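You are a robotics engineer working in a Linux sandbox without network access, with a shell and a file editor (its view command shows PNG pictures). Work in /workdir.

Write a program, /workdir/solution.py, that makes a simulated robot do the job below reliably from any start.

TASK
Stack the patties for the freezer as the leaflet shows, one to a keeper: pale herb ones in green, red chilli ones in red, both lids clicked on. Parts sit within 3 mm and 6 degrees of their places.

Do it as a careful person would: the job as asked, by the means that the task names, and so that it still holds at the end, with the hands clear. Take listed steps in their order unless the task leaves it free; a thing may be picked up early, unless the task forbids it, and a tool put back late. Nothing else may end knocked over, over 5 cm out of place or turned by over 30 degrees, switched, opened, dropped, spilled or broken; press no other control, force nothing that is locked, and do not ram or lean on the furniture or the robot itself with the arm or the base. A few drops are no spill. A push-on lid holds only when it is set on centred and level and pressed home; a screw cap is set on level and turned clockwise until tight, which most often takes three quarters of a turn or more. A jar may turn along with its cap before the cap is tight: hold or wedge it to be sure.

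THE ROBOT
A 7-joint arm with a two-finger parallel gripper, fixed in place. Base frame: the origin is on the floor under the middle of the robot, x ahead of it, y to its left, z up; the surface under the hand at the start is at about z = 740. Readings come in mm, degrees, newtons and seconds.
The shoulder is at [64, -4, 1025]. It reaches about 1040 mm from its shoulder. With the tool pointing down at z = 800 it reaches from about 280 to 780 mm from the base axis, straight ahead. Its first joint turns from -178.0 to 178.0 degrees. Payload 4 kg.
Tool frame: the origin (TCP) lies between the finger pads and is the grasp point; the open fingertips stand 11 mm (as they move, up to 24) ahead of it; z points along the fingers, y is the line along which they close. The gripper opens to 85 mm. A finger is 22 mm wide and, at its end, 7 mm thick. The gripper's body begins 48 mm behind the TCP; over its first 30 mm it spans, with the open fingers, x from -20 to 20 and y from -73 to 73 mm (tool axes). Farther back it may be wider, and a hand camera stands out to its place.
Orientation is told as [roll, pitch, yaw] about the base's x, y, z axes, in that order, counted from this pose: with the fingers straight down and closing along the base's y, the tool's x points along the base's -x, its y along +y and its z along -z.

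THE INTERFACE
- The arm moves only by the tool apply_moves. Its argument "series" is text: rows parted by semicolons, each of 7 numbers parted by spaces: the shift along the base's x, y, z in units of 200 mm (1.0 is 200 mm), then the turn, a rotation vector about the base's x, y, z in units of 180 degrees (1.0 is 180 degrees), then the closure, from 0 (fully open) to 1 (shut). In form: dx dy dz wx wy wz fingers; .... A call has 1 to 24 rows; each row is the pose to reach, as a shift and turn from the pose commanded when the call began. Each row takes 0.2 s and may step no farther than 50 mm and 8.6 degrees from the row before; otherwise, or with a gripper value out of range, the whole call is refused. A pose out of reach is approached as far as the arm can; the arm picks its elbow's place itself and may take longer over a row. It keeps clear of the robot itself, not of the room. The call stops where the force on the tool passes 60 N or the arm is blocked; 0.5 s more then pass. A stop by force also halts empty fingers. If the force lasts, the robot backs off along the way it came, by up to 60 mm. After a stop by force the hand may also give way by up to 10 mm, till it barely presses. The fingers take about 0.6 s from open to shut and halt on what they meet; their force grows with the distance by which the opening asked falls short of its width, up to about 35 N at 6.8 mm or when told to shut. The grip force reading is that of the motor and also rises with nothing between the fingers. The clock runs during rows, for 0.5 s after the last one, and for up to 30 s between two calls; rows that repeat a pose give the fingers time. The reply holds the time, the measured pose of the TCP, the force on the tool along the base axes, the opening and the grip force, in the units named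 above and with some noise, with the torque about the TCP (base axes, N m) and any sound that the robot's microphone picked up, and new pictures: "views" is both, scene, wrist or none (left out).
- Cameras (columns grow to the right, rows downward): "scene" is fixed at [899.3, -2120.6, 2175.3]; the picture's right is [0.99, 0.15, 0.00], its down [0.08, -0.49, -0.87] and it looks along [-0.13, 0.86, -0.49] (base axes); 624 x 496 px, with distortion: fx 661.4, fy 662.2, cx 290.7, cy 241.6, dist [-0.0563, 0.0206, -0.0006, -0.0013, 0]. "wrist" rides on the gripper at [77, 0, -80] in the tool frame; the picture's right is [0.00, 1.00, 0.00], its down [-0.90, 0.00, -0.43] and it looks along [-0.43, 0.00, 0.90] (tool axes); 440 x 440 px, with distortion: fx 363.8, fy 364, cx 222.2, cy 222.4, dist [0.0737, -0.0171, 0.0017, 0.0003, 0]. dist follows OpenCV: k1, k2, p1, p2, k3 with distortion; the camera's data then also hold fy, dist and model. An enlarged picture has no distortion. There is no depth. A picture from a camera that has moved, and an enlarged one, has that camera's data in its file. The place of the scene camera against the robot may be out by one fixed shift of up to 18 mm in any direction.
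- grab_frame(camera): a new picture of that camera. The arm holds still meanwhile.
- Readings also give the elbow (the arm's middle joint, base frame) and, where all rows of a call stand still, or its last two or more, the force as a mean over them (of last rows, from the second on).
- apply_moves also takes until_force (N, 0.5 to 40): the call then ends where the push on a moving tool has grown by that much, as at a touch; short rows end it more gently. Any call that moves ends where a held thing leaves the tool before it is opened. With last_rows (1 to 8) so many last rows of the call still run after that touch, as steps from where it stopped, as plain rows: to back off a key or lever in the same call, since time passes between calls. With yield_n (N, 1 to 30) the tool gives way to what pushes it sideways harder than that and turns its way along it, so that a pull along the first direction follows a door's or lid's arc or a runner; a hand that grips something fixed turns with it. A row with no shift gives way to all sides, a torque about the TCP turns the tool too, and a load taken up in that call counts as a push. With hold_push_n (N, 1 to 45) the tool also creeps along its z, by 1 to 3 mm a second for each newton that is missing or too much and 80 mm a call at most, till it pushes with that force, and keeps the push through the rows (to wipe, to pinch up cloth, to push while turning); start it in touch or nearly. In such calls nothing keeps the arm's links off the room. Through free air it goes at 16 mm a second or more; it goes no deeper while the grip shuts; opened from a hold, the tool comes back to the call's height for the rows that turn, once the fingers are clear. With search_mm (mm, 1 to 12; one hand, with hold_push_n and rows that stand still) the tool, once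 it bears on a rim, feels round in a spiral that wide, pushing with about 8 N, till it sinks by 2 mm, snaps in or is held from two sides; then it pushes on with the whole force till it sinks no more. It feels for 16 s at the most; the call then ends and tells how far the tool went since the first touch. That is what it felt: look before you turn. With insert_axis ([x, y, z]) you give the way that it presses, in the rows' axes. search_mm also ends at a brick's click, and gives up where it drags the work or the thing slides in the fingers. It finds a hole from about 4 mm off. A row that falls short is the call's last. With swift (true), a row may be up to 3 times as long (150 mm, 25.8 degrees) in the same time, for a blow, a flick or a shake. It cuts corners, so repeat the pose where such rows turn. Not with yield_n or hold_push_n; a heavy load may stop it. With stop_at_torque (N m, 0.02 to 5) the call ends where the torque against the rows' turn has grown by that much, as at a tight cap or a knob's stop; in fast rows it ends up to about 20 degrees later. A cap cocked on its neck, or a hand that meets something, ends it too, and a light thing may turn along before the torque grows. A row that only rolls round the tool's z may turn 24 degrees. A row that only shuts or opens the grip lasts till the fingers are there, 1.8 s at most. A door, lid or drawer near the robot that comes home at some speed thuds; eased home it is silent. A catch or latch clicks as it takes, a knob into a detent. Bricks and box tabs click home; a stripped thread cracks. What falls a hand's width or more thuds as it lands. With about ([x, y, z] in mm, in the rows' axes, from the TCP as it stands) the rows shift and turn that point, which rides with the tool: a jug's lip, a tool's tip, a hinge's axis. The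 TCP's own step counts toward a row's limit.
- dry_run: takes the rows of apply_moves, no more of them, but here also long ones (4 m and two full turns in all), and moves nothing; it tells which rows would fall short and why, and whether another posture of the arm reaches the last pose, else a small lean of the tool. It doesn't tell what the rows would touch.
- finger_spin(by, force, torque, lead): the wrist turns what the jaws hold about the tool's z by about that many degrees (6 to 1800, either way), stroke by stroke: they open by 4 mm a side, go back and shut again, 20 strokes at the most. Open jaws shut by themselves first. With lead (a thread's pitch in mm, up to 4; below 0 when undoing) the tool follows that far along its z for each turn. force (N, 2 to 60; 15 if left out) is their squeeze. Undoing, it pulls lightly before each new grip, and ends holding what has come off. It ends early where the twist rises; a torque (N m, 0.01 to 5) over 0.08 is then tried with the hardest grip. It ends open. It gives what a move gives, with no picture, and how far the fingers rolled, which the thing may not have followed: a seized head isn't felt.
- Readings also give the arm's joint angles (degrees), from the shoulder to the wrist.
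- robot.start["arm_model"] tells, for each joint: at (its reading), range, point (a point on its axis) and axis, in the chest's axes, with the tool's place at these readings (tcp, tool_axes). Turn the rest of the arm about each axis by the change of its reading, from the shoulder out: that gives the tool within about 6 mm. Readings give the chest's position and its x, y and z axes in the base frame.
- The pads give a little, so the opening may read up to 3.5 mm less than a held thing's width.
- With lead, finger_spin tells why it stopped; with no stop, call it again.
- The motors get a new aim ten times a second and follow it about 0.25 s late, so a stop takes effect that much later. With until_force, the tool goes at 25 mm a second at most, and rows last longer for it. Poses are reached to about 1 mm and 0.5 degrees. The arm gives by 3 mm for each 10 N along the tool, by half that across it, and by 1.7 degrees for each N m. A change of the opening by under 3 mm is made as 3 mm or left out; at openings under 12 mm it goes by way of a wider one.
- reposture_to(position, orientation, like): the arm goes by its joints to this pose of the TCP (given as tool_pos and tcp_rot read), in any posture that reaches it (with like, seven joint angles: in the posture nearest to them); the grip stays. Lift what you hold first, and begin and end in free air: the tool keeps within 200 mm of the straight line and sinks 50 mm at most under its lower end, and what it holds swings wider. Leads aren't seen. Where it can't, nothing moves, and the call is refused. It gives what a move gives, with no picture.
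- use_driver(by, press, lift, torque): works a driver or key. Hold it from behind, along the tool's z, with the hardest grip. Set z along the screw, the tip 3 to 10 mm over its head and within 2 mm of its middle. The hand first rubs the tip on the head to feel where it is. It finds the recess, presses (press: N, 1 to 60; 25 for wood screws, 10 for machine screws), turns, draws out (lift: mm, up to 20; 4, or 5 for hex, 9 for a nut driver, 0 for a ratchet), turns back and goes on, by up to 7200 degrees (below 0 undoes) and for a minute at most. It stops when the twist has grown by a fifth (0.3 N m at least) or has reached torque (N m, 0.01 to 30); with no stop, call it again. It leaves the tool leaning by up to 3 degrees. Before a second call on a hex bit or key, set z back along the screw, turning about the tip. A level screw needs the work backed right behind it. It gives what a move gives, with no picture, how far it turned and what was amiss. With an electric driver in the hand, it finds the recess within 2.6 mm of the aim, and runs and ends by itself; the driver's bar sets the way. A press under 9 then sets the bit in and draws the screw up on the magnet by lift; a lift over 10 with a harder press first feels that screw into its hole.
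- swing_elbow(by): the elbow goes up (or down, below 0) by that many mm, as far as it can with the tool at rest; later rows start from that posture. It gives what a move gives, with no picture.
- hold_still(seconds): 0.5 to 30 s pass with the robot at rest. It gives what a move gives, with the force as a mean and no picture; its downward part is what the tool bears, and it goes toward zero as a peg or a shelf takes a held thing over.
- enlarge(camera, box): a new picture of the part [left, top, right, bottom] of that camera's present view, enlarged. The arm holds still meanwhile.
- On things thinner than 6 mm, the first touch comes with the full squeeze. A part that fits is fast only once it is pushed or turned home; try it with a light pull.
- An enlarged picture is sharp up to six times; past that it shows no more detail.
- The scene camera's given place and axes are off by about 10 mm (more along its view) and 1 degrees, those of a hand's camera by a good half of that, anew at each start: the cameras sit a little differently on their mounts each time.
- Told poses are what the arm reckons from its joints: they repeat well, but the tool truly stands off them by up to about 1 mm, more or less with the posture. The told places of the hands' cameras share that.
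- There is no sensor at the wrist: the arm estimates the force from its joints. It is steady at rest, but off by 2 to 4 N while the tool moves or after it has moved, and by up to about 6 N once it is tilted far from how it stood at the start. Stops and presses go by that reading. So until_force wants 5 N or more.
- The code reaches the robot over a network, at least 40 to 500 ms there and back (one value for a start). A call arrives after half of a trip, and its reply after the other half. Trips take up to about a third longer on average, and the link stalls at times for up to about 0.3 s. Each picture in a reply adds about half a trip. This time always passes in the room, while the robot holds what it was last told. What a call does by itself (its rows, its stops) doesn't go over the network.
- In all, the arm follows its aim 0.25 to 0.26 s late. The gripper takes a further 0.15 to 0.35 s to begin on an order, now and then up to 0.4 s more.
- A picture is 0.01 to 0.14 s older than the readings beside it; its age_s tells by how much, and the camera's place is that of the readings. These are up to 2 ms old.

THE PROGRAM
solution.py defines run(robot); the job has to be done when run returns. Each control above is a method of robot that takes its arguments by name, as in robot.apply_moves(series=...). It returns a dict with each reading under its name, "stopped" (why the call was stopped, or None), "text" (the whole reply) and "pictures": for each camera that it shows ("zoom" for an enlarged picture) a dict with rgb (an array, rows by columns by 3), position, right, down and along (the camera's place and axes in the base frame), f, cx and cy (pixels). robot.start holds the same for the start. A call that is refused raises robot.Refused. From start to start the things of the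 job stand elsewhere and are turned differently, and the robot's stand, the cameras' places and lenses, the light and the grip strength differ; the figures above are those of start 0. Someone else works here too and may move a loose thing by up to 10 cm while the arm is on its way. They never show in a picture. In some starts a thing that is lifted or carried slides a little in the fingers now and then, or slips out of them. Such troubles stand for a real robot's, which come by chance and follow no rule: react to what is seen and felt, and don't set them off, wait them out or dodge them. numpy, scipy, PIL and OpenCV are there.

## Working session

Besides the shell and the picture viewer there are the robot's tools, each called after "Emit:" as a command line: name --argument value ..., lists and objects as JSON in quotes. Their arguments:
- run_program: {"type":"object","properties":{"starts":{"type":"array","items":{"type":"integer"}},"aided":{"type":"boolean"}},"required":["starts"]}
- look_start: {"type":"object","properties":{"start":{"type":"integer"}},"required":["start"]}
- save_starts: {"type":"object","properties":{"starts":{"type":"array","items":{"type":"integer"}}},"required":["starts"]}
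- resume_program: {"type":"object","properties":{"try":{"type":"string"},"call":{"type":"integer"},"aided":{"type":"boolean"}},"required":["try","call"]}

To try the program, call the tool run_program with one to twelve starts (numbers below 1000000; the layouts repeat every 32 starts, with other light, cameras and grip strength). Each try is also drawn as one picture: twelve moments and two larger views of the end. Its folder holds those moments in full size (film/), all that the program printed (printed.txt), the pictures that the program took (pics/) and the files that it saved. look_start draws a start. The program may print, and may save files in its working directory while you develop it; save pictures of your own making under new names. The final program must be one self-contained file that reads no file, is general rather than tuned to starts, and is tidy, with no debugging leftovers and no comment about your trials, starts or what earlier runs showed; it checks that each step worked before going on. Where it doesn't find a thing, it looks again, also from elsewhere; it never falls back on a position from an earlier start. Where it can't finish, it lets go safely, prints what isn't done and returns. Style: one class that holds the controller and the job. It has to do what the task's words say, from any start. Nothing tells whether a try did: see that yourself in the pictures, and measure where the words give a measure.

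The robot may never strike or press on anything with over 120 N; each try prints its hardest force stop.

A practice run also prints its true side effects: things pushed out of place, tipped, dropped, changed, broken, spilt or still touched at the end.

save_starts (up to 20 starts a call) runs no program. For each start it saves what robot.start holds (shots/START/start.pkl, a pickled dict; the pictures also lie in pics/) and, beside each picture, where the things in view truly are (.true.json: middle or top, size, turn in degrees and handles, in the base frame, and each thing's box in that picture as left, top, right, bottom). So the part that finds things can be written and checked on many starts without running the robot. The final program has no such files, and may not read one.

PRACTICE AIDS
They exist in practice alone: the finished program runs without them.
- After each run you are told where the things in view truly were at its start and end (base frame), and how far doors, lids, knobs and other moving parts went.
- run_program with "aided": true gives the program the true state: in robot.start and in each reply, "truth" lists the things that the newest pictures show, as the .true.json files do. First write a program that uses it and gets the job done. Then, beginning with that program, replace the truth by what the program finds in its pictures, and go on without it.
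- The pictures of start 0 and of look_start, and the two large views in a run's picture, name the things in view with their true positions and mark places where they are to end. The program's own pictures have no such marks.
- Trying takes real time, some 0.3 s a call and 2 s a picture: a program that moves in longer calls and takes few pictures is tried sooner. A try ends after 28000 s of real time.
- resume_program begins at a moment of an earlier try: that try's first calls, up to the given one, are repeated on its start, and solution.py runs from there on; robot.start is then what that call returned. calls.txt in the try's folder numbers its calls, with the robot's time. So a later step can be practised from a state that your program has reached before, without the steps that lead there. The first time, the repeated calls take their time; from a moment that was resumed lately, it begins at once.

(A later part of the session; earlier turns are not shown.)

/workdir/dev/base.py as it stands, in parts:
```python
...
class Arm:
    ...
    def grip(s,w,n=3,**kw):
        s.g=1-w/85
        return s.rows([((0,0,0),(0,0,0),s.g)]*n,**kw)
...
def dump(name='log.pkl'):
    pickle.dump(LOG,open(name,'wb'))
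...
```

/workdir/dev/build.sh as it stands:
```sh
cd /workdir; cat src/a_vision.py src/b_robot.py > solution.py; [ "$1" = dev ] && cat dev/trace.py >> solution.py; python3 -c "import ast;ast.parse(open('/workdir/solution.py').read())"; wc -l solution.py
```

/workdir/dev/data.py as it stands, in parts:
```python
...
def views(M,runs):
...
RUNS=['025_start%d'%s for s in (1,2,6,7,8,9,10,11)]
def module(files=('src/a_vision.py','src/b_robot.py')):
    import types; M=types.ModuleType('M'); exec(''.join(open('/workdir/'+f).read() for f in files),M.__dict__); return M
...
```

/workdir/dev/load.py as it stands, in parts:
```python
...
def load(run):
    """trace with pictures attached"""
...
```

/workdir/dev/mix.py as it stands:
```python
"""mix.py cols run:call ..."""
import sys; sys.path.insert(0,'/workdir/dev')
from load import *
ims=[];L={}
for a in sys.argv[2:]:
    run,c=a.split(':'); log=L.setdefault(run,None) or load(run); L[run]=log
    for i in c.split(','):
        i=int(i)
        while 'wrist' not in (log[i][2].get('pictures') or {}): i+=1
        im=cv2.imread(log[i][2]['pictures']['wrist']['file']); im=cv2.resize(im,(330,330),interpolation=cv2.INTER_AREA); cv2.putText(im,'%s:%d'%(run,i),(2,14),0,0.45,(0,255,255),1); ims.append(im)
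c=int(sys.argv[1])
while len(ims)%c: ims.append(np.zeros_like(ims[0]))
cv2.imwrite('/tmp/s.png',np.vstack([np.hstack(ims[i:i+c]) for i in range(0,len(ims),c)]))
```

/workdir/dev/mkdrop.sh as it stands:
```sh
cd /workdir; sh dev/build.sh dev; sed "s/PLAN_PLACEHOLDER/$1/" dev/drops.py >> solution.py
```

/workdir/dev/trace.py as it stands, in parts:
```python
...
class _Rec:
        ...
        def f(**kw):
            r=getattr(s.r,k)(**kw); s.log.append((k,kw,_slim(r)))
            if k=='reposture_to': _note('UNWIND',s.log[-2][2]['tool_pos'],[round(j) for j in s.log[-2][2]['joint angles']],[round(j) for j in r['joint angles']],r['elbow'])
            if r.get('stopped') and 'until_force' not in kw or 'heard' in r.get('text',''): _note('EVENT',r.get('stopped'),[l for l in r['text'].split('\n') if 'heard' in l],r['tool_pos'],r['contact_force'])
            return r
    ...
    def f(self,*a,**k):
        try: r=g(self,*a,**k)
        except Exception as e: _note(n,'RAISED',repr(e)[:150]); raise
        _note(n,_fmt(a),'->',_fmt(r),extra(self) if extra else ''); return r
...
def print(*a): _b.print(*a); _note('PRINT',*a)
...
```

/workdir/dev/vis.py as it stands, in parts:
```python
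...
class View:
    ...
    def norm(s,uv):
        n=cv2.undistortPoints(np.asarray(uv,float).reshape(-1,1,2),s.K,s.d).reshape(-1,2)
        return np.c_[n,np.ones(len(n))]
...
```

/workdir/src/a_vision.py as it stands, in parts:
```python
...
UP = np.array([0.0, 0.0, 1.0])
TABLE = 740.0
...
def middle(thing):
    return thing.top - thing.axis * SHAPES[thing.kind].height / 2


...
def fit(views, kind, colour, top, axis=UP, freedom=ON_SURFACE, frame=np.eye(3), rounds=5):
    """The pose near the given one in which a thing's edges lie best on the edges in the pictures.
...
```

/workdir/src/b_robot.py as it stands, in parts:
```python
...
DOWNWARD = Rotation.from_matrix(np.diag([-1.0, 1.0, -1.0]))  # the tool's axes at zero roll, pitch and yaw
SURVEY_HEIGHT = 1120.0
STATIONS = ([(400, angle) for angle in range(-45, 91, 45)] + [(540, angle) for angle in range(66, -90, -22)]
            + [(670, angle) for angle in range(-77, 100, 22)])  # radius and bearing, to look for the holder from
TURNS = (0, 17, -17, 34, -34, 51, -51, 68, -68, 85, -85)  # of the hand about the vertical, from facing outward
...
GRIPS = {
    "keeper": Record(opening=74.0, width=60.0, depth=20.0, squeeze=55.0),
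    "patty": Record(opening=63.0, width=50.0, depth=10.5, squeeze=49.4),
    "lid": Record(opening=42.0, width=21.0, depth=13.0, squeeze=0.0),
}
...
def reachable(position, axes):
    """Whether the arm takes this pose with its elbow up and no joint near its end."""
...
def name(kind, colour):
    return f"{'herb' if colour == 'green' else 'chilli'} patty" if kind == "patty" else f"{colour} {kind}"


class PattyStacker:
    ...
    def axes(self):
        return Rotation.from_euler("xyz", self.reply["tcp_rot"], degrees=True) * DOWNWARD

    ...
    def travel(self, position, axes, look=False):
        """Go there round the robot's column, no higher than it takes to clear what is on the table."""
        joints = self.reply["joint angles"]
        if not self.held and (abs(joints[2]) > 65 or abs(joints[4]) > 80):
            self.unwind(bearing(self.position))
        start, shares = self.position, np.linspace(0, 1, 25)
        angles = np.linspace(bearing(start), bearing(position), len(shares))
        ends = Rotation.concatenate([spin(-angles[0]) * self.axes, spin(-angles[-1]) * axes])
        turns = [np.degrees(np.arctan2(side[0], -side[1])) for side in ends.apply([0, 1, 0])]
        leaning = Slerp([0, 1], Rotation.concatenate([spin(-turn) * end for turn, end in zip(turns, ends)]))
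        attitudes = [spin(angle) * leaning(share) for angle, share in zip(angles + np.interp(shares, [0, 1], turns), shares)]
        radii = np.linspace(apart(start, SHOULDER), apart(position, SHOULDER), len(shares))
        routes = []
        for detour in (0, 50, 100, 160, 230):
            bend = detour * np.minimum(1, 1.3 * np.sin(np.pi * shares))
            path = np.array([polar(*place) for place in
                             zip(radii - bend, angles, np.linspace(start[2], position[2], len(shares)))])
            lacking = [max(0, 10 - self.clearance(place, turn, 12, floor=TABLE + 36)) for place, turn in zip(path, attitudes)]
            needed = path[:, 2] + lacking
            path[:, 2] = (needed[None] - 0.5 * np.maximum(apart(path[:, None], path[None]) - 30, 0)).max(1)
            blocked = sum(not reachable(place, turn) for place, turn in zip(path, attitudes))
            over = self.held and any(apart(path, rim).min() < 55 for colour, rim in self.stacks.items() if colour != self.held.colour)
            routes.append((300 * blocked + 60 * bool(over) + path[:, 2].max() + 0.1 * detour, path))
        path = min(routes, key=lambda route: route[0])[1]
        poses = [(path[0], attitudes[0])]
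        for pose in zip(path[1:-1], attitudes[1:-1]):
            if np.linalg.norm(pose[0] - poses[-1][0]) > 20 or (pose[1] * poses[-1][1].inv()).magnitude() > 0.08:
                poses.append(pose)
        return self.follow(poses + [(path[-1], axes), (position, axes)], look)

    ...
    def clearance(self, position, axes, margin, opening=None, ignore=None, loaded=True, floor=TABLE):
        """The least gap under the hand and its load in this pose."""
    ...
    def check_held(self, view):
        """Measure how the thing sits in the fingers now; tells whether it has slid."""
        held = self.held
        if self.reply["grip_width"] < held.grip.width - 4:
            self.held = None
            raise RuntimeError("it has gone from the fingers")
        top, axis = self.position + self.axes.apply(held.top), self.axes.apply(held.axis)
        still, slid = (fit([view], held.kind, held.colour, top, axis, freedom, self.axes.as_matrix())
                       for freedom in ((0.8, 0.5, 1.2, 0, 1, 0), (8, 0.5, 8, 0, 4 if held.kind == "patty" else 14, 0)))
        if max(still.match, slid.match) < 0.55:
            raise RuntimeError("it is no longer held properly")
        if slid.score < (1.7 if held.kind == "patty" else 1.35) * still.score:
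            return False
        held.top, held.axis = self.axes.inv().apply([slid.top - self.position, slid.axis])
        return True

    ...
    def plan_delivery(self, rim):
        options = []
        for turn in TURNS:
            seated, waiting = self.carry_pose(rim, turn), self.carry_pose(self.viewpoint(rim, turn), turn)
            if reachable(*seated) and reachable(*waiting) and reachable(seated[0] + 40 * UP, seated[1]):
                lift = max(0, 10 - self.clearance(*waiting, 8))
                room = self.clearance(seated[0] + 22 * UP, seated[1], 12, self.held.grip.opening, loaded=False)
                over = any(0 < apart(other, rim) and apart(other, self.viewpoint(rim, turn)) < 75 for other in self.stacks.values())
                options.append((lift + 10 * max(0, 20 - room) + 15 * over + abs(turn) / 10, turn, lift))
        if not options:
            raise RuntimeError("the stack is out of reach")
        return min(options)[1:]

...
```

View /tmp/s.png

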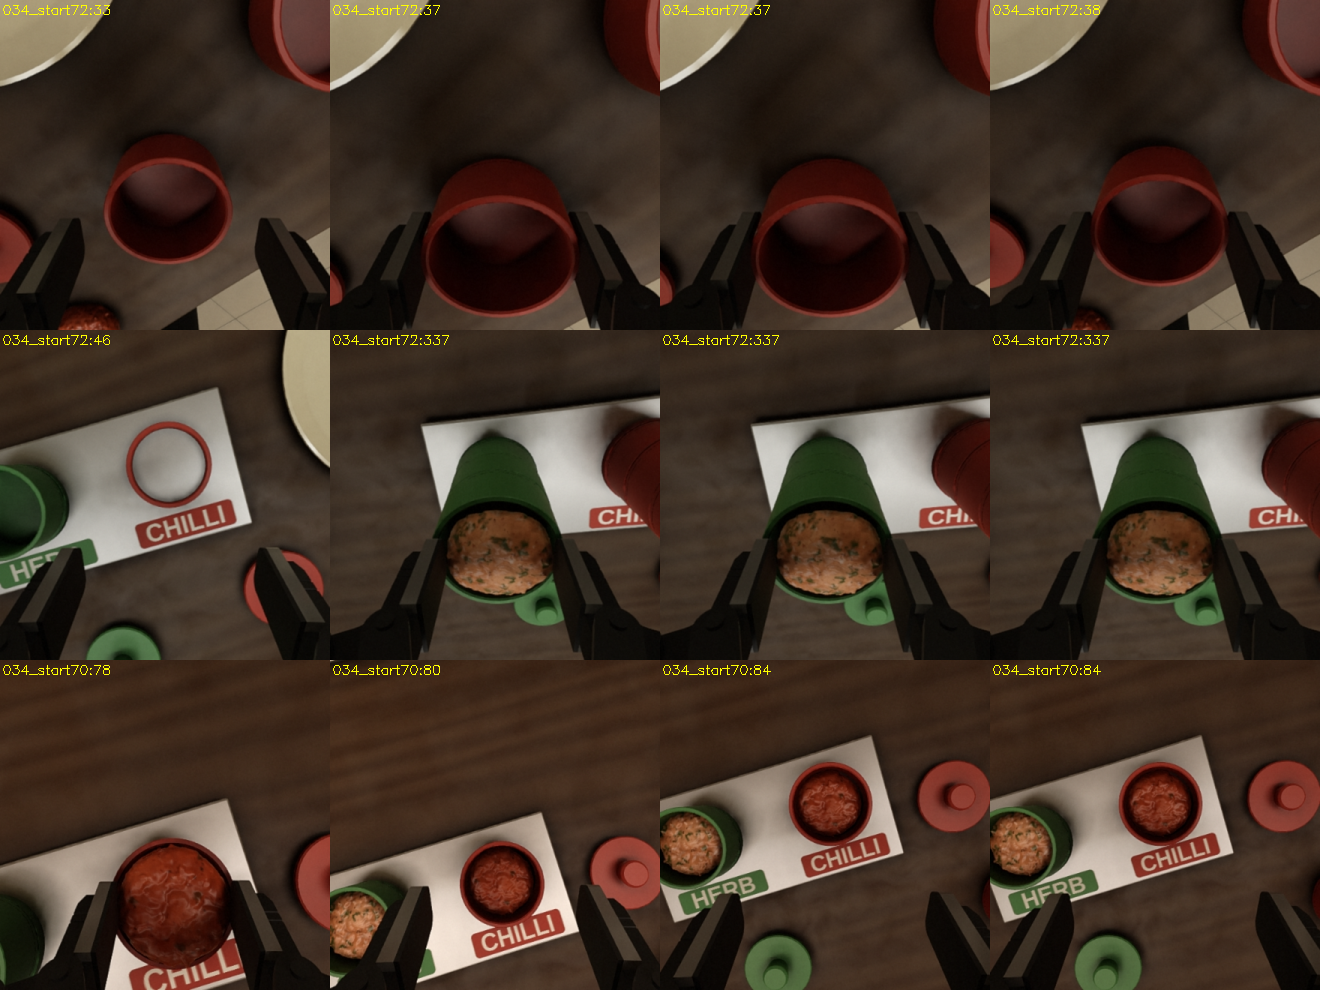

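```bash
cd /workdir/dev && cat > show.py <<'E'
import pickle,sys
L=pickle.load(open('/workdir/runs/%s/trace.pkl'%sys.argv[1],'rb'))
nm=sys.argv[4] if len(sys.argv)>4 else None
for i in range(int(sys.argv[2]),int(sys.argv[3])+1):
    k,kw,r=L[i]
    t=[(t['centre'],t['tilt']) for t in r.get('truth') or [] if t['name']==nm and abs(t['centre'][0]-r['tool_pos'][0])<60 and abs(t['centre'][1]-r['tool_pos'][1])<60]
    print(i,k,kw.get('series','').count(';')+1,kw.get('until_force',''),r['tool_pos'],r['tcp_rot'],r['contact_force'],r['grip_width'],r['finger_force'],(r['stopped'] or '')[:50],t)
E
python3 show.py 034_start72 35 45 "red keeper"; echo; python3 show.py 034_start72 326 343 "herb patty";  awk '$1>=326 && $1<=343' ../runs/034_start72/notes.txt | cut -c1-160; echo; awk '$1>=440 && $1<=470' ../runs/034_start72/notes.txt | cut -c1-160; python3 show.py 034_start72 452 468 "green lid"
```

```text
35 apply_moves 7 7 [627.0, 19.5, 774.9] [0.1, -0.2, -178.1] [0.6, 1.2, 1.3] 74.1 0.0  [([627.0, 20.0, 758.0], 0)]
36 apply_moves 1  [627.4, 20.0, 775.3] [0.1, -0.2, -178.1] [0.7, 0.5, 1.7] 59.5 17.6  [([627.0, 20.0, 758.0], 0)]
37 apply_moves 3  [627.3, 20.3, 775.3] [0.1, -0.2, -178.1] [0.8, 0.5, 1.4] 59.5 17.3  [([627.0, 20.0, 758.0], 0)]
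38 apply_moves 3  [627.2, 20.7, 800.2] [0.1, 0.2, -178.1] [0.4, 2.3, 1.4] 59.5 17.4  [([626.0, 20.0, 768.0], 0)]
39 apply_moves 4  [607.3, 16.8, 800.5] [-0.2, 0.0, -178.1] [-1.5, 0.8, 1.3] 59.5 17.0  [([606.0, 17.0, 768.0], 1)]
40 apply_moves 2  [609.2, 18.3, 786.9] [0.1, -0.1, -178.0] [-1.4, -0.2, 11.3] 59.3 16.3  [([608.0, 18.0, 758.0], 0)]
41 apply_moves 3 7 [610.7, 18.7, 778.0] [0.1, 0.1, -178.0] [-0.2, 1.3, 11.7] 58.8 16.2  [([608.0, 19.0, 758.0], 0)]
42 apply_moves 1  [610.4, 18.8, 778.0] [0.1, 0.1, -178.1] [-0.1, 0.6, 1.0] 73.3 0.1  [([608.0, 19.0, 758.0], 0)]
43 apply_moves 9  [607.8, 18.4, 1113.1] [0.1, -0.3, -178.1] [0.3, 2.5, 0.3] 73.3 0.0  [([608.0, 19.0, 758.0], 0)]
44 reposture_to 1  [459.5, 13.3, 1119.9] [-0.1, -0.1, -178.1] [1.1, 1.9, -0.9] 73.3 0.1  []
45 apply_moves 18  [590.6, 232.0, 856.4] [0.3, 20.2, -156.4] [0.1, 0.4, -0.5] 73.3 0.1  []

326 hold_still 1  [257.1, 463.8, 770.0] [0.2, -0.1, -113.4] [-0.1, 1.7, 2.0] 49.7 0.0  [([257.0, 463.0, 749.0], 0)]
327 apply_moves 1  [257.1, 463.8, 770.0] [0.2, -0.1, -113.4] [0.0, 1.7, 1.9] 63.7 0.1  [([257.0, 463.0, 749.0], 0)]
328 apply_moves 1  [257.1, 463.8, 770.0] [0.2, -0.1, -113.4] [0.0, 1.6, 2.0] 48.9 0.9  [([257.0, 463.0, 749.0], 0)]
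329 hold_still 1  [257.1, 463.8, 770.0] [0.2, -0.1, -113.4] [-0.1, 1.6, 1.9] 48.9 0.3  [([257.0, 463.0, 750.0], 0)]
330 apply_moves 3  [257.1, 463.8, 770.0] [0.2, -0.1, -113.4] [0.0, 1.6, 2.0] 48.9 0.4  [([257.0, 463.0, 750.0], 0)]
331 apply_moves 3  [257.2, 463.8, 794.2] [0.2, -0.1, -113.4] [0.5, 1.6, -0.9] 48.9 0.8  [([257.0, 463.0, 774.0], 0)]
332 apply_moves 16  [513.3, 300.7, 900.1] [0.0, 0.2, -146.2] [-0.7, 2.8, 0.3] 48.9 0.2  [([565.0, 335.0, 800.0], 0), ([565.0, 335.0, 770.0], 0), ([513.0, 301.0, 880.0], 0)]
333 apply_moves 6  [565.8, 335.8, 888.0] [0.1, -0.2, -146.2] [-0.1, 2.3, -0.1] 48.9 0.5  [([565.0, 335.0, 800.0], 0), ([565.0, 335.0, 770.0], 0), ([565.0, 335.0, 868.0], 0)]
334 apply_moves 2  [565.6, 335.4, 882.1] [0.1, -0.1, -146.2] [-0.9, 2.2, 0.4] 48.9 0.7  [([565.0, 335.0, 800.0], 0), ([565.0, 335.0, 770.0], 0), ([565.0, 335.0, 862.0], 0)]
335 apply_moves 2  [565.7, 335.6, 879.9] [0.1, -0.2, -146.7] [-1.1, 2.8, -0.2] 48.9 0.6  [([565.0, 335.0, 800.0], 0), ([565.0, 335.0, 770.0], 0), ([565.0, 335.0, 860.0], 0)]
336 apply_moves 8 6 [565.4, 335.3, 869.5] [0.1, -0.2, -146.7] [-0.4, 2.5, 1.1] 48.9 0.7  [([565.0, 335.0, 800.0], 0), ([565.0, 335.0, 770.0], 0), ([565.0, 335.0, 847.0], 18)]
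337 apply_moves 3  [565.5, 335.4, 869.8] [0.1, -0.2, -146.7] [-0.4, 2.5, 1.1] 48.9 0.9  [([565.0, 335.0, 800.0], 0), ([565.0, 335.0, 770.0], 0), ([565.0, 335.0, 848.0], 18)]
338 apply_moves 12  [366.9, 341.1, 792.0] [-0.2, 0.1, -132.1] [0.8, 1.2, -0.2] 48.9 1.3  [([366.0, 341.0, 770.0], 18)]
339 apply_moves 2  [366.5, 341.0, 774.6] [-0.2, 0.1, -131.5] [0.6, 2.2, -0.1] 48.9 0.6  [([366.0, 340.0, 752.0], 7)]
340 apply_moves 4 6 [366.7, 340.9, 769.9] [-0.2, 0.1, -131.6] [0.4, 0.6, 1.4] 48.9 0.5  [([366.0, 340.0, 749.0], 0)]
341 apply_moves 1  [366.6, 340.8, 769.8] [-0.2, 0.0, -131.6] [0.5, 0.6, 0.9] 62.9 0.0  [([366.0, 340.0, 749.0], 0)]
342 apply_moves 9  [365.9, 340.8, 1120.3] [-0.2, 0.1, -131.6] [0.4, 1.8, 1.3] 62.9 0.0  [([366.0, 340.0, 749.0], 0)]
343 reposture_to 1  [326.8, 297.2, 1120.6] [-0.2, 0.2, -132.1] [0.3, 2.4, 1.2] 62.9 0.0  [([366.0, 340.0, 749.0], 0)]
 329 t  734 grip_softly () -> None asked 48.90 f0.3
 331 t  736 check_held (<>) -> False w48.9 f0.8 err [-0.9, 0.2, -0.3] tilt 0/0
 331 t  736 pick (patty,green) -> True 
 331 t  736 plan_delivery ([564.0, 335.5, 848.0]) -> (0,0) 
 332 t  740 check_held (<>) -> False w48.9 f0.2 err [-0.9, -0.1, -0.4] tilt 0/0
 332 t  740 sight_rim (<>,green,50) -> 0.21 
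 333 t  742 check_held (<>) -> False w48.9 f0.5 err [-0.5, 0.9, -0.5] tilt 0/0
 337 t  748 check_held RAISED RuntimeError('it is no longer held properly')
 337 t  748 PRINT herb patty: it is no longer held properly
 343 t  759 UNWIND [365.9, 340.8, 1120.3] [38, 21, -15, 68, 5, 92, -4] [47, 12, -1, 80, 0, 88, 0] [121.0, 58.0, 1436.9]
 343 t  759 stand_on_table () -> None 
 343 t  759 clear_hand () -> None 

 440 t  941 examine ([557.4, 345.0, 897.7],lid,green) <green lid [562.2, 336.0, 870.5] tilt9 m0.82 s1.00>err [-0.7, -0.2, 1.7] tilt 9/11
 440 t  941 search ('lid', 'green') calls 5 <green lid [562.2, 336.0, 870.5] tilt9 m0.82 s1.00>
 441 t  948 plan_grasp (<green lid [562.2, 336.0, 870.5] tilt9 m0.82 s1.00>) -> (0,6) 
 445 t  957 approach <green lid [561.9, 336.4, 870.5] tilt9 m0.82 s1.00> err [-1.0, 0.2, 1.7] tilt 9/9
 448 t  961 check_held (<>) -> False w21.3 f29.7 err [1.3, -2.1, 0.3] tilt 0/9
 448 t  961 pick (lid,green) -> True 
 448 t  961 plan_delivery ([564.4, 335.6, 848.0]) -> (0,0) 
 449 t  964 check_held (<>) -> False w21.3 f29.3 err [0.5, -1.9, 0.8] tilt 0/9
 449 t  964 sight_rim (<>,green,50) -> 2.49 
 450 t  966 check_held (<>) -> False w21.3 f29.8 err [1.2, -1.6, 0.1] tilt 0/9
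 454 t  972 check_held (<>) -> False w21.3 f30.3 err [0.7, -2.2, -0.0] tilt 0/9
 454 t  972 seat () -> None depth -3.0
 468 t  987 click () -> False 
 468 t  987 PRINT green lid: it did not click
452 apply_moves 2  [559.8, 337.3, 888.4] [0.0, 5.8, -146.2] [0.1, 1.8, -0.1] 21.3 29.9  [([561.0, 339.0, 863.0], 9)]
453 apply_moves 16 6 [560.4, 337.1, 882.3] [0.0, 5.8, -146.2] [-0.1, 0.0, 0.0] 21.3 29.7 stopped in row 12: the force on the tool changed b [([561.0, 340.0, 857.0], 9)]
454 apply_moves 3  [560.5, 337.2, 882.3] [0.0, 5.8, -146.2] [-0.1, 0.0, -0.4] 21.3 30.3  [([562.0, 340.0, 857.0], 9)]
455 apply_moves 2  [560.8, 337.3, 882.3] [0.0, 5.9, -146.2] [-1.4, -0.8, 3.7] 21.3 29.7  [([562.0, 340.0, 857.0], 9)]
456 apply_moves 2  [560.9, 337.4, 882.3] [0.0, 6.0, -146.2] [-2.6, -1.4, 8.3] 21.3 29.6  [([562.0, 340.0, 857.0], 9)]
457 apply_moves 2  [560.8, 337.5, 882.6] [0.0, 6.2, -146.1] [-3.0, -1.5, 12.2] 21.3 30.0  [([562.0, 340.0, 857.0], 9)]
458 apply_moves 2  [561.1, 337.7, 882.6] [0.0, 6.3, -146.1] [-4.1, -2.3, 16.2] 21.3 29.7  [([562.0, 340.0, 857.0], 9)]
459 apply_moves 2  [561.7, 338.1, 882.3] [0.0, 6.5, -146.1] [-5.3, -3.1, 20.6] 21.3 29.8  [([563.0, 341.0, 857.0], 9)]
460 apply_moves 2  [561.9, 338.0, 882.2] [-0.1, 6.8, -146.1] [-5.2, -3.0, 24.3] 21.3 29.9  [([563.0, 341.0, 857.0], 9)]
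461 apply_moves 2  [562.7, 338.7, 882.1] [0.0, 6.8, -146.1] [-6.0, -4.7, 28.5] 21.3 29.5  [([564.0, 341.0, 857.0], 9)]
462 apply_moves 2  [562.7, 338.5, 881.9] [-0.2, 7.0, -146.1] [-6.5, -5.0, 31.7] 20.8 29.5  [([564.0, 341.0, 857.0], 9)]
463 apply_moves 2  [562.9, 338.6, 881.8] [-0.3, 7.0, -146.1] [-7.1, -5.5, 34.6] 20.8 30.2  [([564.0, 341.0, 857.0], 9)]
464 apply_moves 2  [563.2, 338.7, 881.8] [-0.4, 7.0, -146.1] [-8.1, -6.3, 38.7] 20.8 29.2  [([564.0, 341.0, 857.0], 8)]
465 apply_moves 2  [563.5, 338.8, 881.7] [-0.6, 7.1, -146.1] [-8.4, -6.8, 42.6] 21.3 29.8  [([565.0, 341.0, 857.0], 8)]
466 apply_moves 2  [563.6, 338.8, 881.5] [-0.8, 7.1, -146.1] [-9.4, -7.5, 46.4] 21.3 29.9  [([565.0, 341.0, 857.0], 8)]
467 apply_moves 2  [563.9, 338.9, 881.6] [-0.9, 7.1, -146.1] [-10.6, -8.3, 50.7] 21.3 30.1  [([565.0, 342.0, 857.0], 8)]
468 apply_moves 1  [560.4, 337.0, 881.5] [-0.1, 5.6, -146.1] [1.2, -0.1, 0.1] 21.3 29.9  [([561.0, 339.0, 857.0], 7)]
```

```bash
cd /workdir && python3 - <<'E'
p='src/b_robot.py'; s=open(p).read()
old='''            blocked = sum(not reachable(place, turn) for place, turn in zip(path, attitudes))
'''
new='''            for place, turn, least in zip(path, attitudes, needed):
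                while place[2] > least and not reachable(place, turn):
                    place[2] = max(place[2] - 10, least)
            blocked = sum(not reachable(place, turn) for place, turn in zip(path, attitudes))
'''
assert old in s
s=s.replace(old,new)
open(p,'w').write(s)
E
cd dev; cat > t29.py <<'E'
# wider slide fit
from data import *
import warnings; warnings.simplefilter('ignore')
from multiprocessing import Pool
M=module(); globals().update({k:v for k,v in M.__dict__.items() if not k.startswith('__')})
def job(run):
    out=[]
    if not any('held' in r for _,_,r in load(run)): return out
    for _,i,r,notes,mk in views(M,[run]):
        if 'held' not in r: continue
        h=r['held']; v=mk(); top,axis=v.P+v.A.apply(h['top']),v.A.apply(h['axis']); k=h['kind']
        free=(8,0.5,8,0,4 if k=='patty' else 14,0)
        F=[fit([v],k,h['colour'],top-d*UP,axis,f,v.A.as_matrix()) for d,f in ((0,(0.8,0.5,1.2,0,1,0)),(0,free),(13,free))]
        T=[t for t in r['truth'] if t['name']==name(k,h['colour'])]
        if not T: continue
        t=min(T,key=lambda t:np.linalg.norm(middle(F[0])-t['centre']))
        out.append((run,i,k,h['colour'],[f.score for f in F],[f.match for f in F],[np.linalg.norm(middle(f)-t['centre']) for f in F]))
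    return out
R=sum(Pool(2).map(job,[d[14:] for a in sys.argv[1:] for d in glob.glob('/workdir/runs/%s_start*'%a)]),[])
pickle.dump(R,open('/tmp/t29.pkl','wb'))
for k in GRIPS:
    A=[r for r in R if r[2]==k and r[6][0]<3]; print(k,len(A),'ratio near',np.round(np.percentile([r[4][1]/r[4][0] for r in A],[50,95,99,100]),2),'far',np.round(np.percentile([r[4][2]/r[4][0] for r in A],[50,95,99,100]),2),'still match',np.round(np.percentile([r[5][0] for r in A],[0,1,5,50]),2))
for r in R:
    if r[6][0]>=3 or max(r[4][1:])>(1.6 if r[2]=='patty' else 1.3)*r[4][0]: print(r[:4],np.round(r[4],2),np.round(r[5],2),np.round(r[6],1))
E
OMP_NUM_THREADS=1 python3 t29.py 026 027 028 033 034
```

```text
keeper 679 ratio near [1.   1.02 1.03 1.31] far [0.71 1.   1.01 1.02] still match [0.69 0.79 0.83 0.96]
patty 678 ratio near [1.03 1.13 1.26 1.41] far [1.01 1.12 1.24 1.6 ] still match [0.4  0.67 0.8  0.96]
lid 224 ratio near [1.02 1.1  1.21 1.48] far [0.71 1.01 1.09 1.17] still match [0.55 0.66 0.71 0.86]
('026_start3', 166, 'keeper', 'green') [0.19 0.52 0.52] [0.42 0.94 0.94] [5.4 1.1 1. ]
('026_start2', 105, 'keeper', 'red') [0.24 0.48 0.48] [0.6  0.96 0.92] [4.5 0.7 0.7]
('027_start6', 155, 'keeper', 'green') [0.2  0.55 0.56] [0.45 0.97 0.98] [5.5 1.2 1.2]
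('028_start42', 224, 'lid', 'green') [0.31 0.47 0.29] [0.71 0.92 0.69] [2.4 2.4 9.6]
('028_start12', 257, 'lid', 'red') [0.33 0.47 0.29] [0.74 0.98 0.6 ] [1.5 1.2 9.6]
('028_start35', 178, 'keeper', 'red') [0.17 0.28 0.58] [0.26 0.65 0.95] [14.1  7.6  1.4]
('028_start35', 179, 'keeper', 'red') [0.28 0.52 0.53] [0.69 0.88 0.88] [7.5 1.6 1.5]
('033_start69', 261, 'patty', 'red') [0.22 0.26 0.15] [0.98 1.   0.46] [3.1 4.5 9.6]
('034_start72', 38, 'keeper', 'red') [0.16 0.25 0.6 ] [0.28 0.53 0.97] [14.4 21.   0.6]
('034_start68', 110, 'keeper', 'red') [0.5  0.49 0.42] [1.   1.   0.78] [3.  2.9 3.6]
('034_start70', 147, 'keeper', 'red') [0.26 0.32 0.32] [0.55 0.78 0.7 ] [ 7.3  6.8 10. ]
('034_start70', 148, 'keeper', 'red') [0.24 0.27 0.24] [0.58 0.67 0.58] [ 6.6  6.5 16.7]
('034_start70', 149, 'keeper', 'red') [0.26 0.29 0.29] [0.62 0.72 0.61] [ 7.1  6.3 15. ]
('034_start70', 153, 'keeper', 'red') [0.2  0.23 0.2 ] [0.48 0.53 0.45] [ 6.8  5.8 16.5]
('034_start70', 175, 'keeper', 'red') [0.36 0.47 0.2 ] [0.82 0.89 0.46] [ 2.   0.6 14.9]
('034_start70', 248, 'patty', 'green') [0.2  0.23 0.23] [0.77 0.93 0.84] [3.1 2.3 4. ]
```

```bash
cd /workdir && python3 - <<'E'
p='src/b_robot.py'; s=open(p).read()
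old=s[s.index('        still, slid = (fit([view], held.kind'):s.index('        if max(still.match, slid.match) < 0.55')]
new='''        frame, tilt = self.axes.as_matrix(), 4 if held.kind == "patty" else 14
        still = fit([view], held.kind, held.colour, top, axis, (0.8, 0.5, 1.2, 0, 1, 0), frame)
        slid = max((fit([view], held.kind, held.colour, top - sag * UP, axis, (8, 0.5, 8, 0, tilt, 0), frame)
                    for sag in (0, held.grip.depth - 8)), key=lambda thing: thing.score)
'''
s=s.replace(old,new)
s=s.replace('''lacking = [max(0, 10 - self.clearance(place, turn, 12, floor=TABLE + 36)) for place, turn in zip(path, attitudes)]
            needed = path[:, 2] + lacking''','''gaps = [self.clearance(place, turn, 12, floor=TABLE + 36) for place, turn in zip(path, attitudes)]
            needed = path[:, 2] + np.maximum(HEADROOM - np.array(gaps), 0)''')
s=s.replace("lift = max(0, 10 - self.clearance(*waiting, 8))","lift = max(0, HEADROOM - self.clearance(*waiting, 8))")
s=s.replace('''SURVEY_HEIGHT = 1120.0
''','''SURVEY_HEIGHT = 1120.0
HEADROOM = 18.0  # under a travelling hand; a load may slide down in the fingers
''')
open(p,'w').write(s)
E
grep -n HEADROOM src/b_robot.py; sh dev/mkdrop.sh "{('green',6):('rim',12,90,15),('red',6):('table',40,70),('red',3):('rim',9,180,12),('green',3):('table',20,60),('red',2):('table',45,60),('green',4):('rim',6,0,14)}"
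```

```text
9:HEADROOM = 18.0  # under a travelling hand; a load may slide down in the fingers
209:            needed = path[:, 2] + np.maximum(HEADROOM - np.array(gaps), 0)
553:                lift = max(0, HEADROOM - self.clearance(*waiting, 8))
1293 solution.py
```

Emit:
run_program --starts '[68,71,73]' --aided true

```text
start 68: the program ran to its end; ended at 1563 s after 664 calls; force stops 0; side effects: none; picture: runs/035_start68/film.png
truly, at the start (base frame, mm): keeper holder middle [591.0, 236.0, 749.0], turned -37.0 degrees; green keeper middle [395.0, 257.0, 758.0], turned 134.0 degrees; herb patty middle [303.0, 534.0, 749.0], turned -57.0 degrees; green keeper middle [316.0, 320.0, 758.0], turned -107.0 degrees; herb patty middle [521.0, 500.0, 755.0], turned -82.0 degrees; green keeper middle [216.0, 484.0, 758.0], turned -65.0 degrees; herb patty middle [449.0, 410.0, 755.0], turned 46.0 degrees; red keeper middle [615.0, 49.0, 758.0], turned 135.0 degrees; chilli patty middle [775.0, 222.0, 749.0], turned 28.0 degrees; red keeper middle [675.0, -13.0, 758.0], turned -154.0 degrees; chilli patty middle [910.0, 162.0, 749.0], turned -172.0 degrees; red keeper middle [793.0, -120.0, 758.0], turned 114.0 degrees; chilli patty middle [635.0, 357.0, 749.0], turned -111.0 degrees; green lid middle [465.0, 180.0, 752.0], turned -179.0 degrees; red lid middle [537.0, 95.0, 752.0], turned 26.0 degrees
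truly, at the end (base frame, mm): keeper holder middle [591.0, 236.0, 749.0], turned -37.0 degrees; green keeper middle [552.0, 275.0, 770.0], turned 126.0 degrees; herb patty middle [303.0, 534.0, 749.0], turned -57.0 degrees; green keeper middle [552.0, 275.0, 800.0], turned -129.0 degrees; herb patty middle [552.0, 273.0, 801.0], turned -94.0 degrees; green keeper middle [216.0, 484.0, 758.0], turned -65.0 degrees; red keeper middle [640.0, 208.0, 770.0], turned 149.0 degrees; red keeper middle [642.0, 209.0, 806.0], turned 76.0 degrees; chilli patty middle [910.0, 162.0, 749.0], turned -172.0 degrees; red keeper middle [793.0, -120.0, 758.0], turned 114.0 degrees; chilli patty middle [640.0, 207.0, 834.0], turned -123.0 degrees; green lid middle [465.0, 180.0, 752.0], turned -179.0 degrees; red lid middle [537.0, 95.0, 752.0], turned 26.0 degrees
red keeper: it slipped out of the fingers
red keeper: it does not sit properly
herb patty: it slipped out of the fingers
chilli patty: it slipped out of the fingers
chilli patty: it is caught in the keeper's mouth
chilli patty: it is caught in the keeper's mouth
chilli patty: it is caught in the keeper's mouth
chilli patty: it is caught in the keeper's mouth
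chilli patty: it is caught in the keeper's mouth
chilli patty: it is caught in the keeper's mouth
chilli patty: it is caught in the keeper's mouth
chilli patty: it is caught in the keeper's mouth
chilli patty: it is caught in the keeper's mouth
Stopped: gave up on the chilli patty. Not stacked: green keeper, herb patty, green lid, chilli patty, red keeper, chilli patty, red lid.

start 71: the program ran to its end; ended at 727 s after 344 calls; force stops 0; side effects: none; picture: runs/035_start71/film.png
truly, at the start (base frame, mm): keeper holder middle [596.0, 242.0, 749.0], turned -45.0 degrees; green keeper middle [403.0, 262.0, 758.0], turned 135.0 degrees; herb patty middle [413.0, 424.0, 754.0], turned -179.0 degrees; green keeper middle [333.0, 321.0, 758.0], turned 127.0 degrees; herb patty middle [450.0, 512.0, 754.0], turned -175.0 degrees; green keeper middle [348.0, 191.0, 758.0], turned -62.0 degrees; herb patty middle [607.0, 385.0, 749.0], turned -157.0 degrees; red keeper middle [712.0, 296.0, 758.0], turned 172.0 degrees; red keeper middle [654.0, 8.0, 758.0], turned -122.0 degrees; chilli patty middle [912.0, -16.0, 749.0], turned 55.0 degrees; red keeper middle [702.0, -132.0, 758.0], turned -145.0 degrees; chilli patty middle [770.0, -85.0, 749.0], turned 149.0 degrees; green lid middle [490.0, 135.0, 752.0], turned 149.0 degrees; red lid middle [586.0, 90.0, 752.0], turned 45.0 degrees; patty plate middle [422.0, 468.0, 747.0], turned 145.0 degrees; leaflet middle [824.0, 471.0, 873.0], turned -37.0 degrees
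truly, at the end (base frame, mm): keeper holder middle [596.0, 242.0, 749.0], turned -45.0 degrees; green keeper middle [562.0, 287.0, 770.0], turned 127.0 degrees; green keeper middle [562.0, 287.0, 800.0], turned 108.0 degrees; green keeper middle [561.0, 287.0, 830.0], turned -67.0 degrees; red keeper middle [640.0, 209.0, 770.0], turned 165.0 degrees; red keeper middle [641.0, 209.0, 800.0], turned -167.0 degrees; red keeper middle [640.0, 208.0, 830.0], turned -105.0 degrees; green lid middle [561.0, 287.0, 854.0], turned -82.0 degrees; red lid middle [640.0, 208.0, 854.0], turned 53.0 degrees
red keeper: it slipped out of the fingers
herb patty: it slipped out of the fingers
chilli patty: it slipped out of the fingers
green keeper: it slipped out of the fingers
green lid: it slipped out of the fingers
red lid: it slipped out of the fingers
Both stacks are filled and closed.

start 73: the program ran to its end; ended at 871 s after 390 calls; force stops 0; side effects: none; picture: runs/035_start73/film.png
truly, at the start (base frame, mm): keeper holder middle [458.0, 347.0, 749.0], turned -43.0 degrees; green keeper middle [567.0, 410.0, 758.0], turned 9.0 degrees; herb patty middle [322.0, 441.0, 749.0], turned -34.0 degrees; green keeper middle [507.0, 489.0, 758.0], turned 145.0 degrees; herb patty middle [324.0, 620.0, 754.0], turned 119.0 degrees; green keeper middle [314.0, 299.0, 758.0], turned -95.0 degrees; herb patty middle [109.0, 638.0, 749.0], turned 125.0 degrees; red keeper middle [403.0, 222.0, 758.0], turned 93.0 degrees; red keeper middle [570.0, 119.0, 758.0], turned 137.0 degrees; chilli patty middle [825.0, 197.0, 749.0], turned 65.0 degrees; red keeper middle [467.0, 103.0, 758.0], turned 40.0 degrees; chilli patty middle [612.0,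 214.0, 754.0], turned -118.0 degrees; green lid middle [146.0, 468.0, 752.0], turned -12.0 degrees; red lid middle [233.0, 403.0, 752.0], turned 171.0 degrees; patty plate middle [665.0, 226.0, 747.0], turned 135.0 degrees
truly, at the end (base frame, mm): keeper holder middle [458.0, 347.0, 749.0], turned -43.0 degrees; green keeper middle [424.0, 391.0, 830.0], turned 16.0 degrees; green keeper middle [423.0, 391.0, 770.0], turned 145.0 degrees; green keeper middle [423.0, 391.0, 800.0], turned -99.0 degrees; red keeper middle [505.0, 315.0, 770.0], turned 95.0 degrees; red keeper middle [506.0, 316.0, 830.0], turned 11.0 degrees; red keeper middle [505.0, 316.0, 800.0], turned 63.0 degrees; green lid middle [424.0, 391.0, 854.0], turned -48.0 degrees; red lid middle [506.0, 316.0, 854.0], turned 140.0 degrees
red keeper: it slipped out of the fingers
herb patty: it slipped out of the fingers
chilli patty: it slipped out of the fingers
green keeper: it slipped out of the fingers
green lid: it slipped out of the fingers
green lid: it does not go into the rim
red lid: it slipped out of the fingers
Both stacks are filled and closed.
```

```bash
cd /workdir/dev && awk '$1>=114 && $1<=160' ../runs/035_start68/notes.txt | cut -c1-220; OMP_NUM_THREADS=1 python3 mix.py 4 035_start68:122,123,125,127,128,131,133,137,140,143,146,150
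```

```text
 114 t  285 in_place (<>,keeper,red) -> False 
 114 t  285 arrived (keeper,red) -> False 
 115 t  290 search ('keeper', 'red') calls 1 <red keeper [791.1, -120.0, 776.0] tilt0 m0.89 s1.00> <red keeper [793.9, -59.1, 776.0] tilt0 m0.83 s1.00>
 116 t  294 plan_grasp (<red keeper [792.8, -60.4, 776.0] tilt0 m0.83 s1.00>) -> (-51,12) 
 118 t  302 search ('keeper', 'red') calls 1 <red keeper [791.0, -119.9, 776.0] tilt0 m0.89 s1.00> <red keeper [793.0, -60.5, 776.0] tilt0 m0.73 s1.00>
 119 t  306 plan_grasp (<red keeper [793.0, -60.4, 776.0] tilt0 m0.73 s1.00>) -> (-51,12) 
 124 t  326 examine ([793.0, -60.4, 776.0],keeper,red) <red keeper [795.3, -59.4, 768.9] tilt0 m0.84 s1.00>
 125 t  332 plan_grasp (<red keeper [795.1, -59.6, 768.9] tilt0 m0.84 s1.00>) -> (-51,12) 
 129 t  342 approach <red keeper [795.9, -57.2, 768.9] tilt0 m0.84 s1.00> 
 132 t  347 check_held (<>) -> False w59.5 f19.5 err [-2.3, 3.0, -7.8] tilt 0/180
 132 t  347 pick (keeper,red) -> True 
 132 t  347 plan_delivery ([638.3, 207.9, 788.0]) -> (0,0) 
 134 t  354 check_held (<>) -> False w59.5 f19.1 err [-3.1, -1.0, -7.4] tilt 0/179
 134 t  354 sight_rim (<>,red,50) -> 0.17 
 135 t  357 check_held (<>) -> False w59.5 f19.0 err [-3.5, -1.0, -6.9] tilt 0/179
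 139 t  365 check_held (<>) -> False w59.5 f19.9 err [-3.2, -1.1, -7.0] tilt 0/180
 139 t  365 seat () -> None depth -7.0
 141 t  368 in_place (<>,keeper,red) -> False 
 141 t  368 PRINT red keeper: it does not sit properly
 144 t  374 UNWIND [636.7, 207.4, 1120.3] [23, 34, 8, 47, -5, 87, 3] [20, 12, 1, 80, 0, 88, 1] [141.0, 24.1, 1437.1]
 144 t  374 clear_hand () -> None 
 145 t  378 in_place (<>,keeper,red) -> True 
 145 t  378 arrived (keeper,red) -> True 
 145 t  378 add (keeper,red) -> None elbow [271.0, 73.0, 1382.1] joints [20, 32, 1, 99, 0, 30, -1]
 146 t  382 plan_grasp (<green patty [519.5, 499.2, 766.0] tilt0 m1.00 s1.00>) -> (0,0) 
 150 t  391 approach <green patty [520.8, 500.5, 766.0] tilt0 m1.00 s1.00> err [-0.2, 0.5, 1.5] tilt 0/1
 152 t  394 grip_softly () -> None asked 49.40 f1.3
 154 t  397 check_held (<>) -> False w49.7 f1.4 err [-0.2, 0.6, 1.5] tilt 0/1
 154 t  397 pick (patty,green) -> True 
 158 t  404 DROPPED ('green', 3) ('table', 20, 60) [('herb patty', [521.0, 497.0, 754.0], 0)]
 158 t  404 PRINT herb patty: it slipped out of the fingers
```

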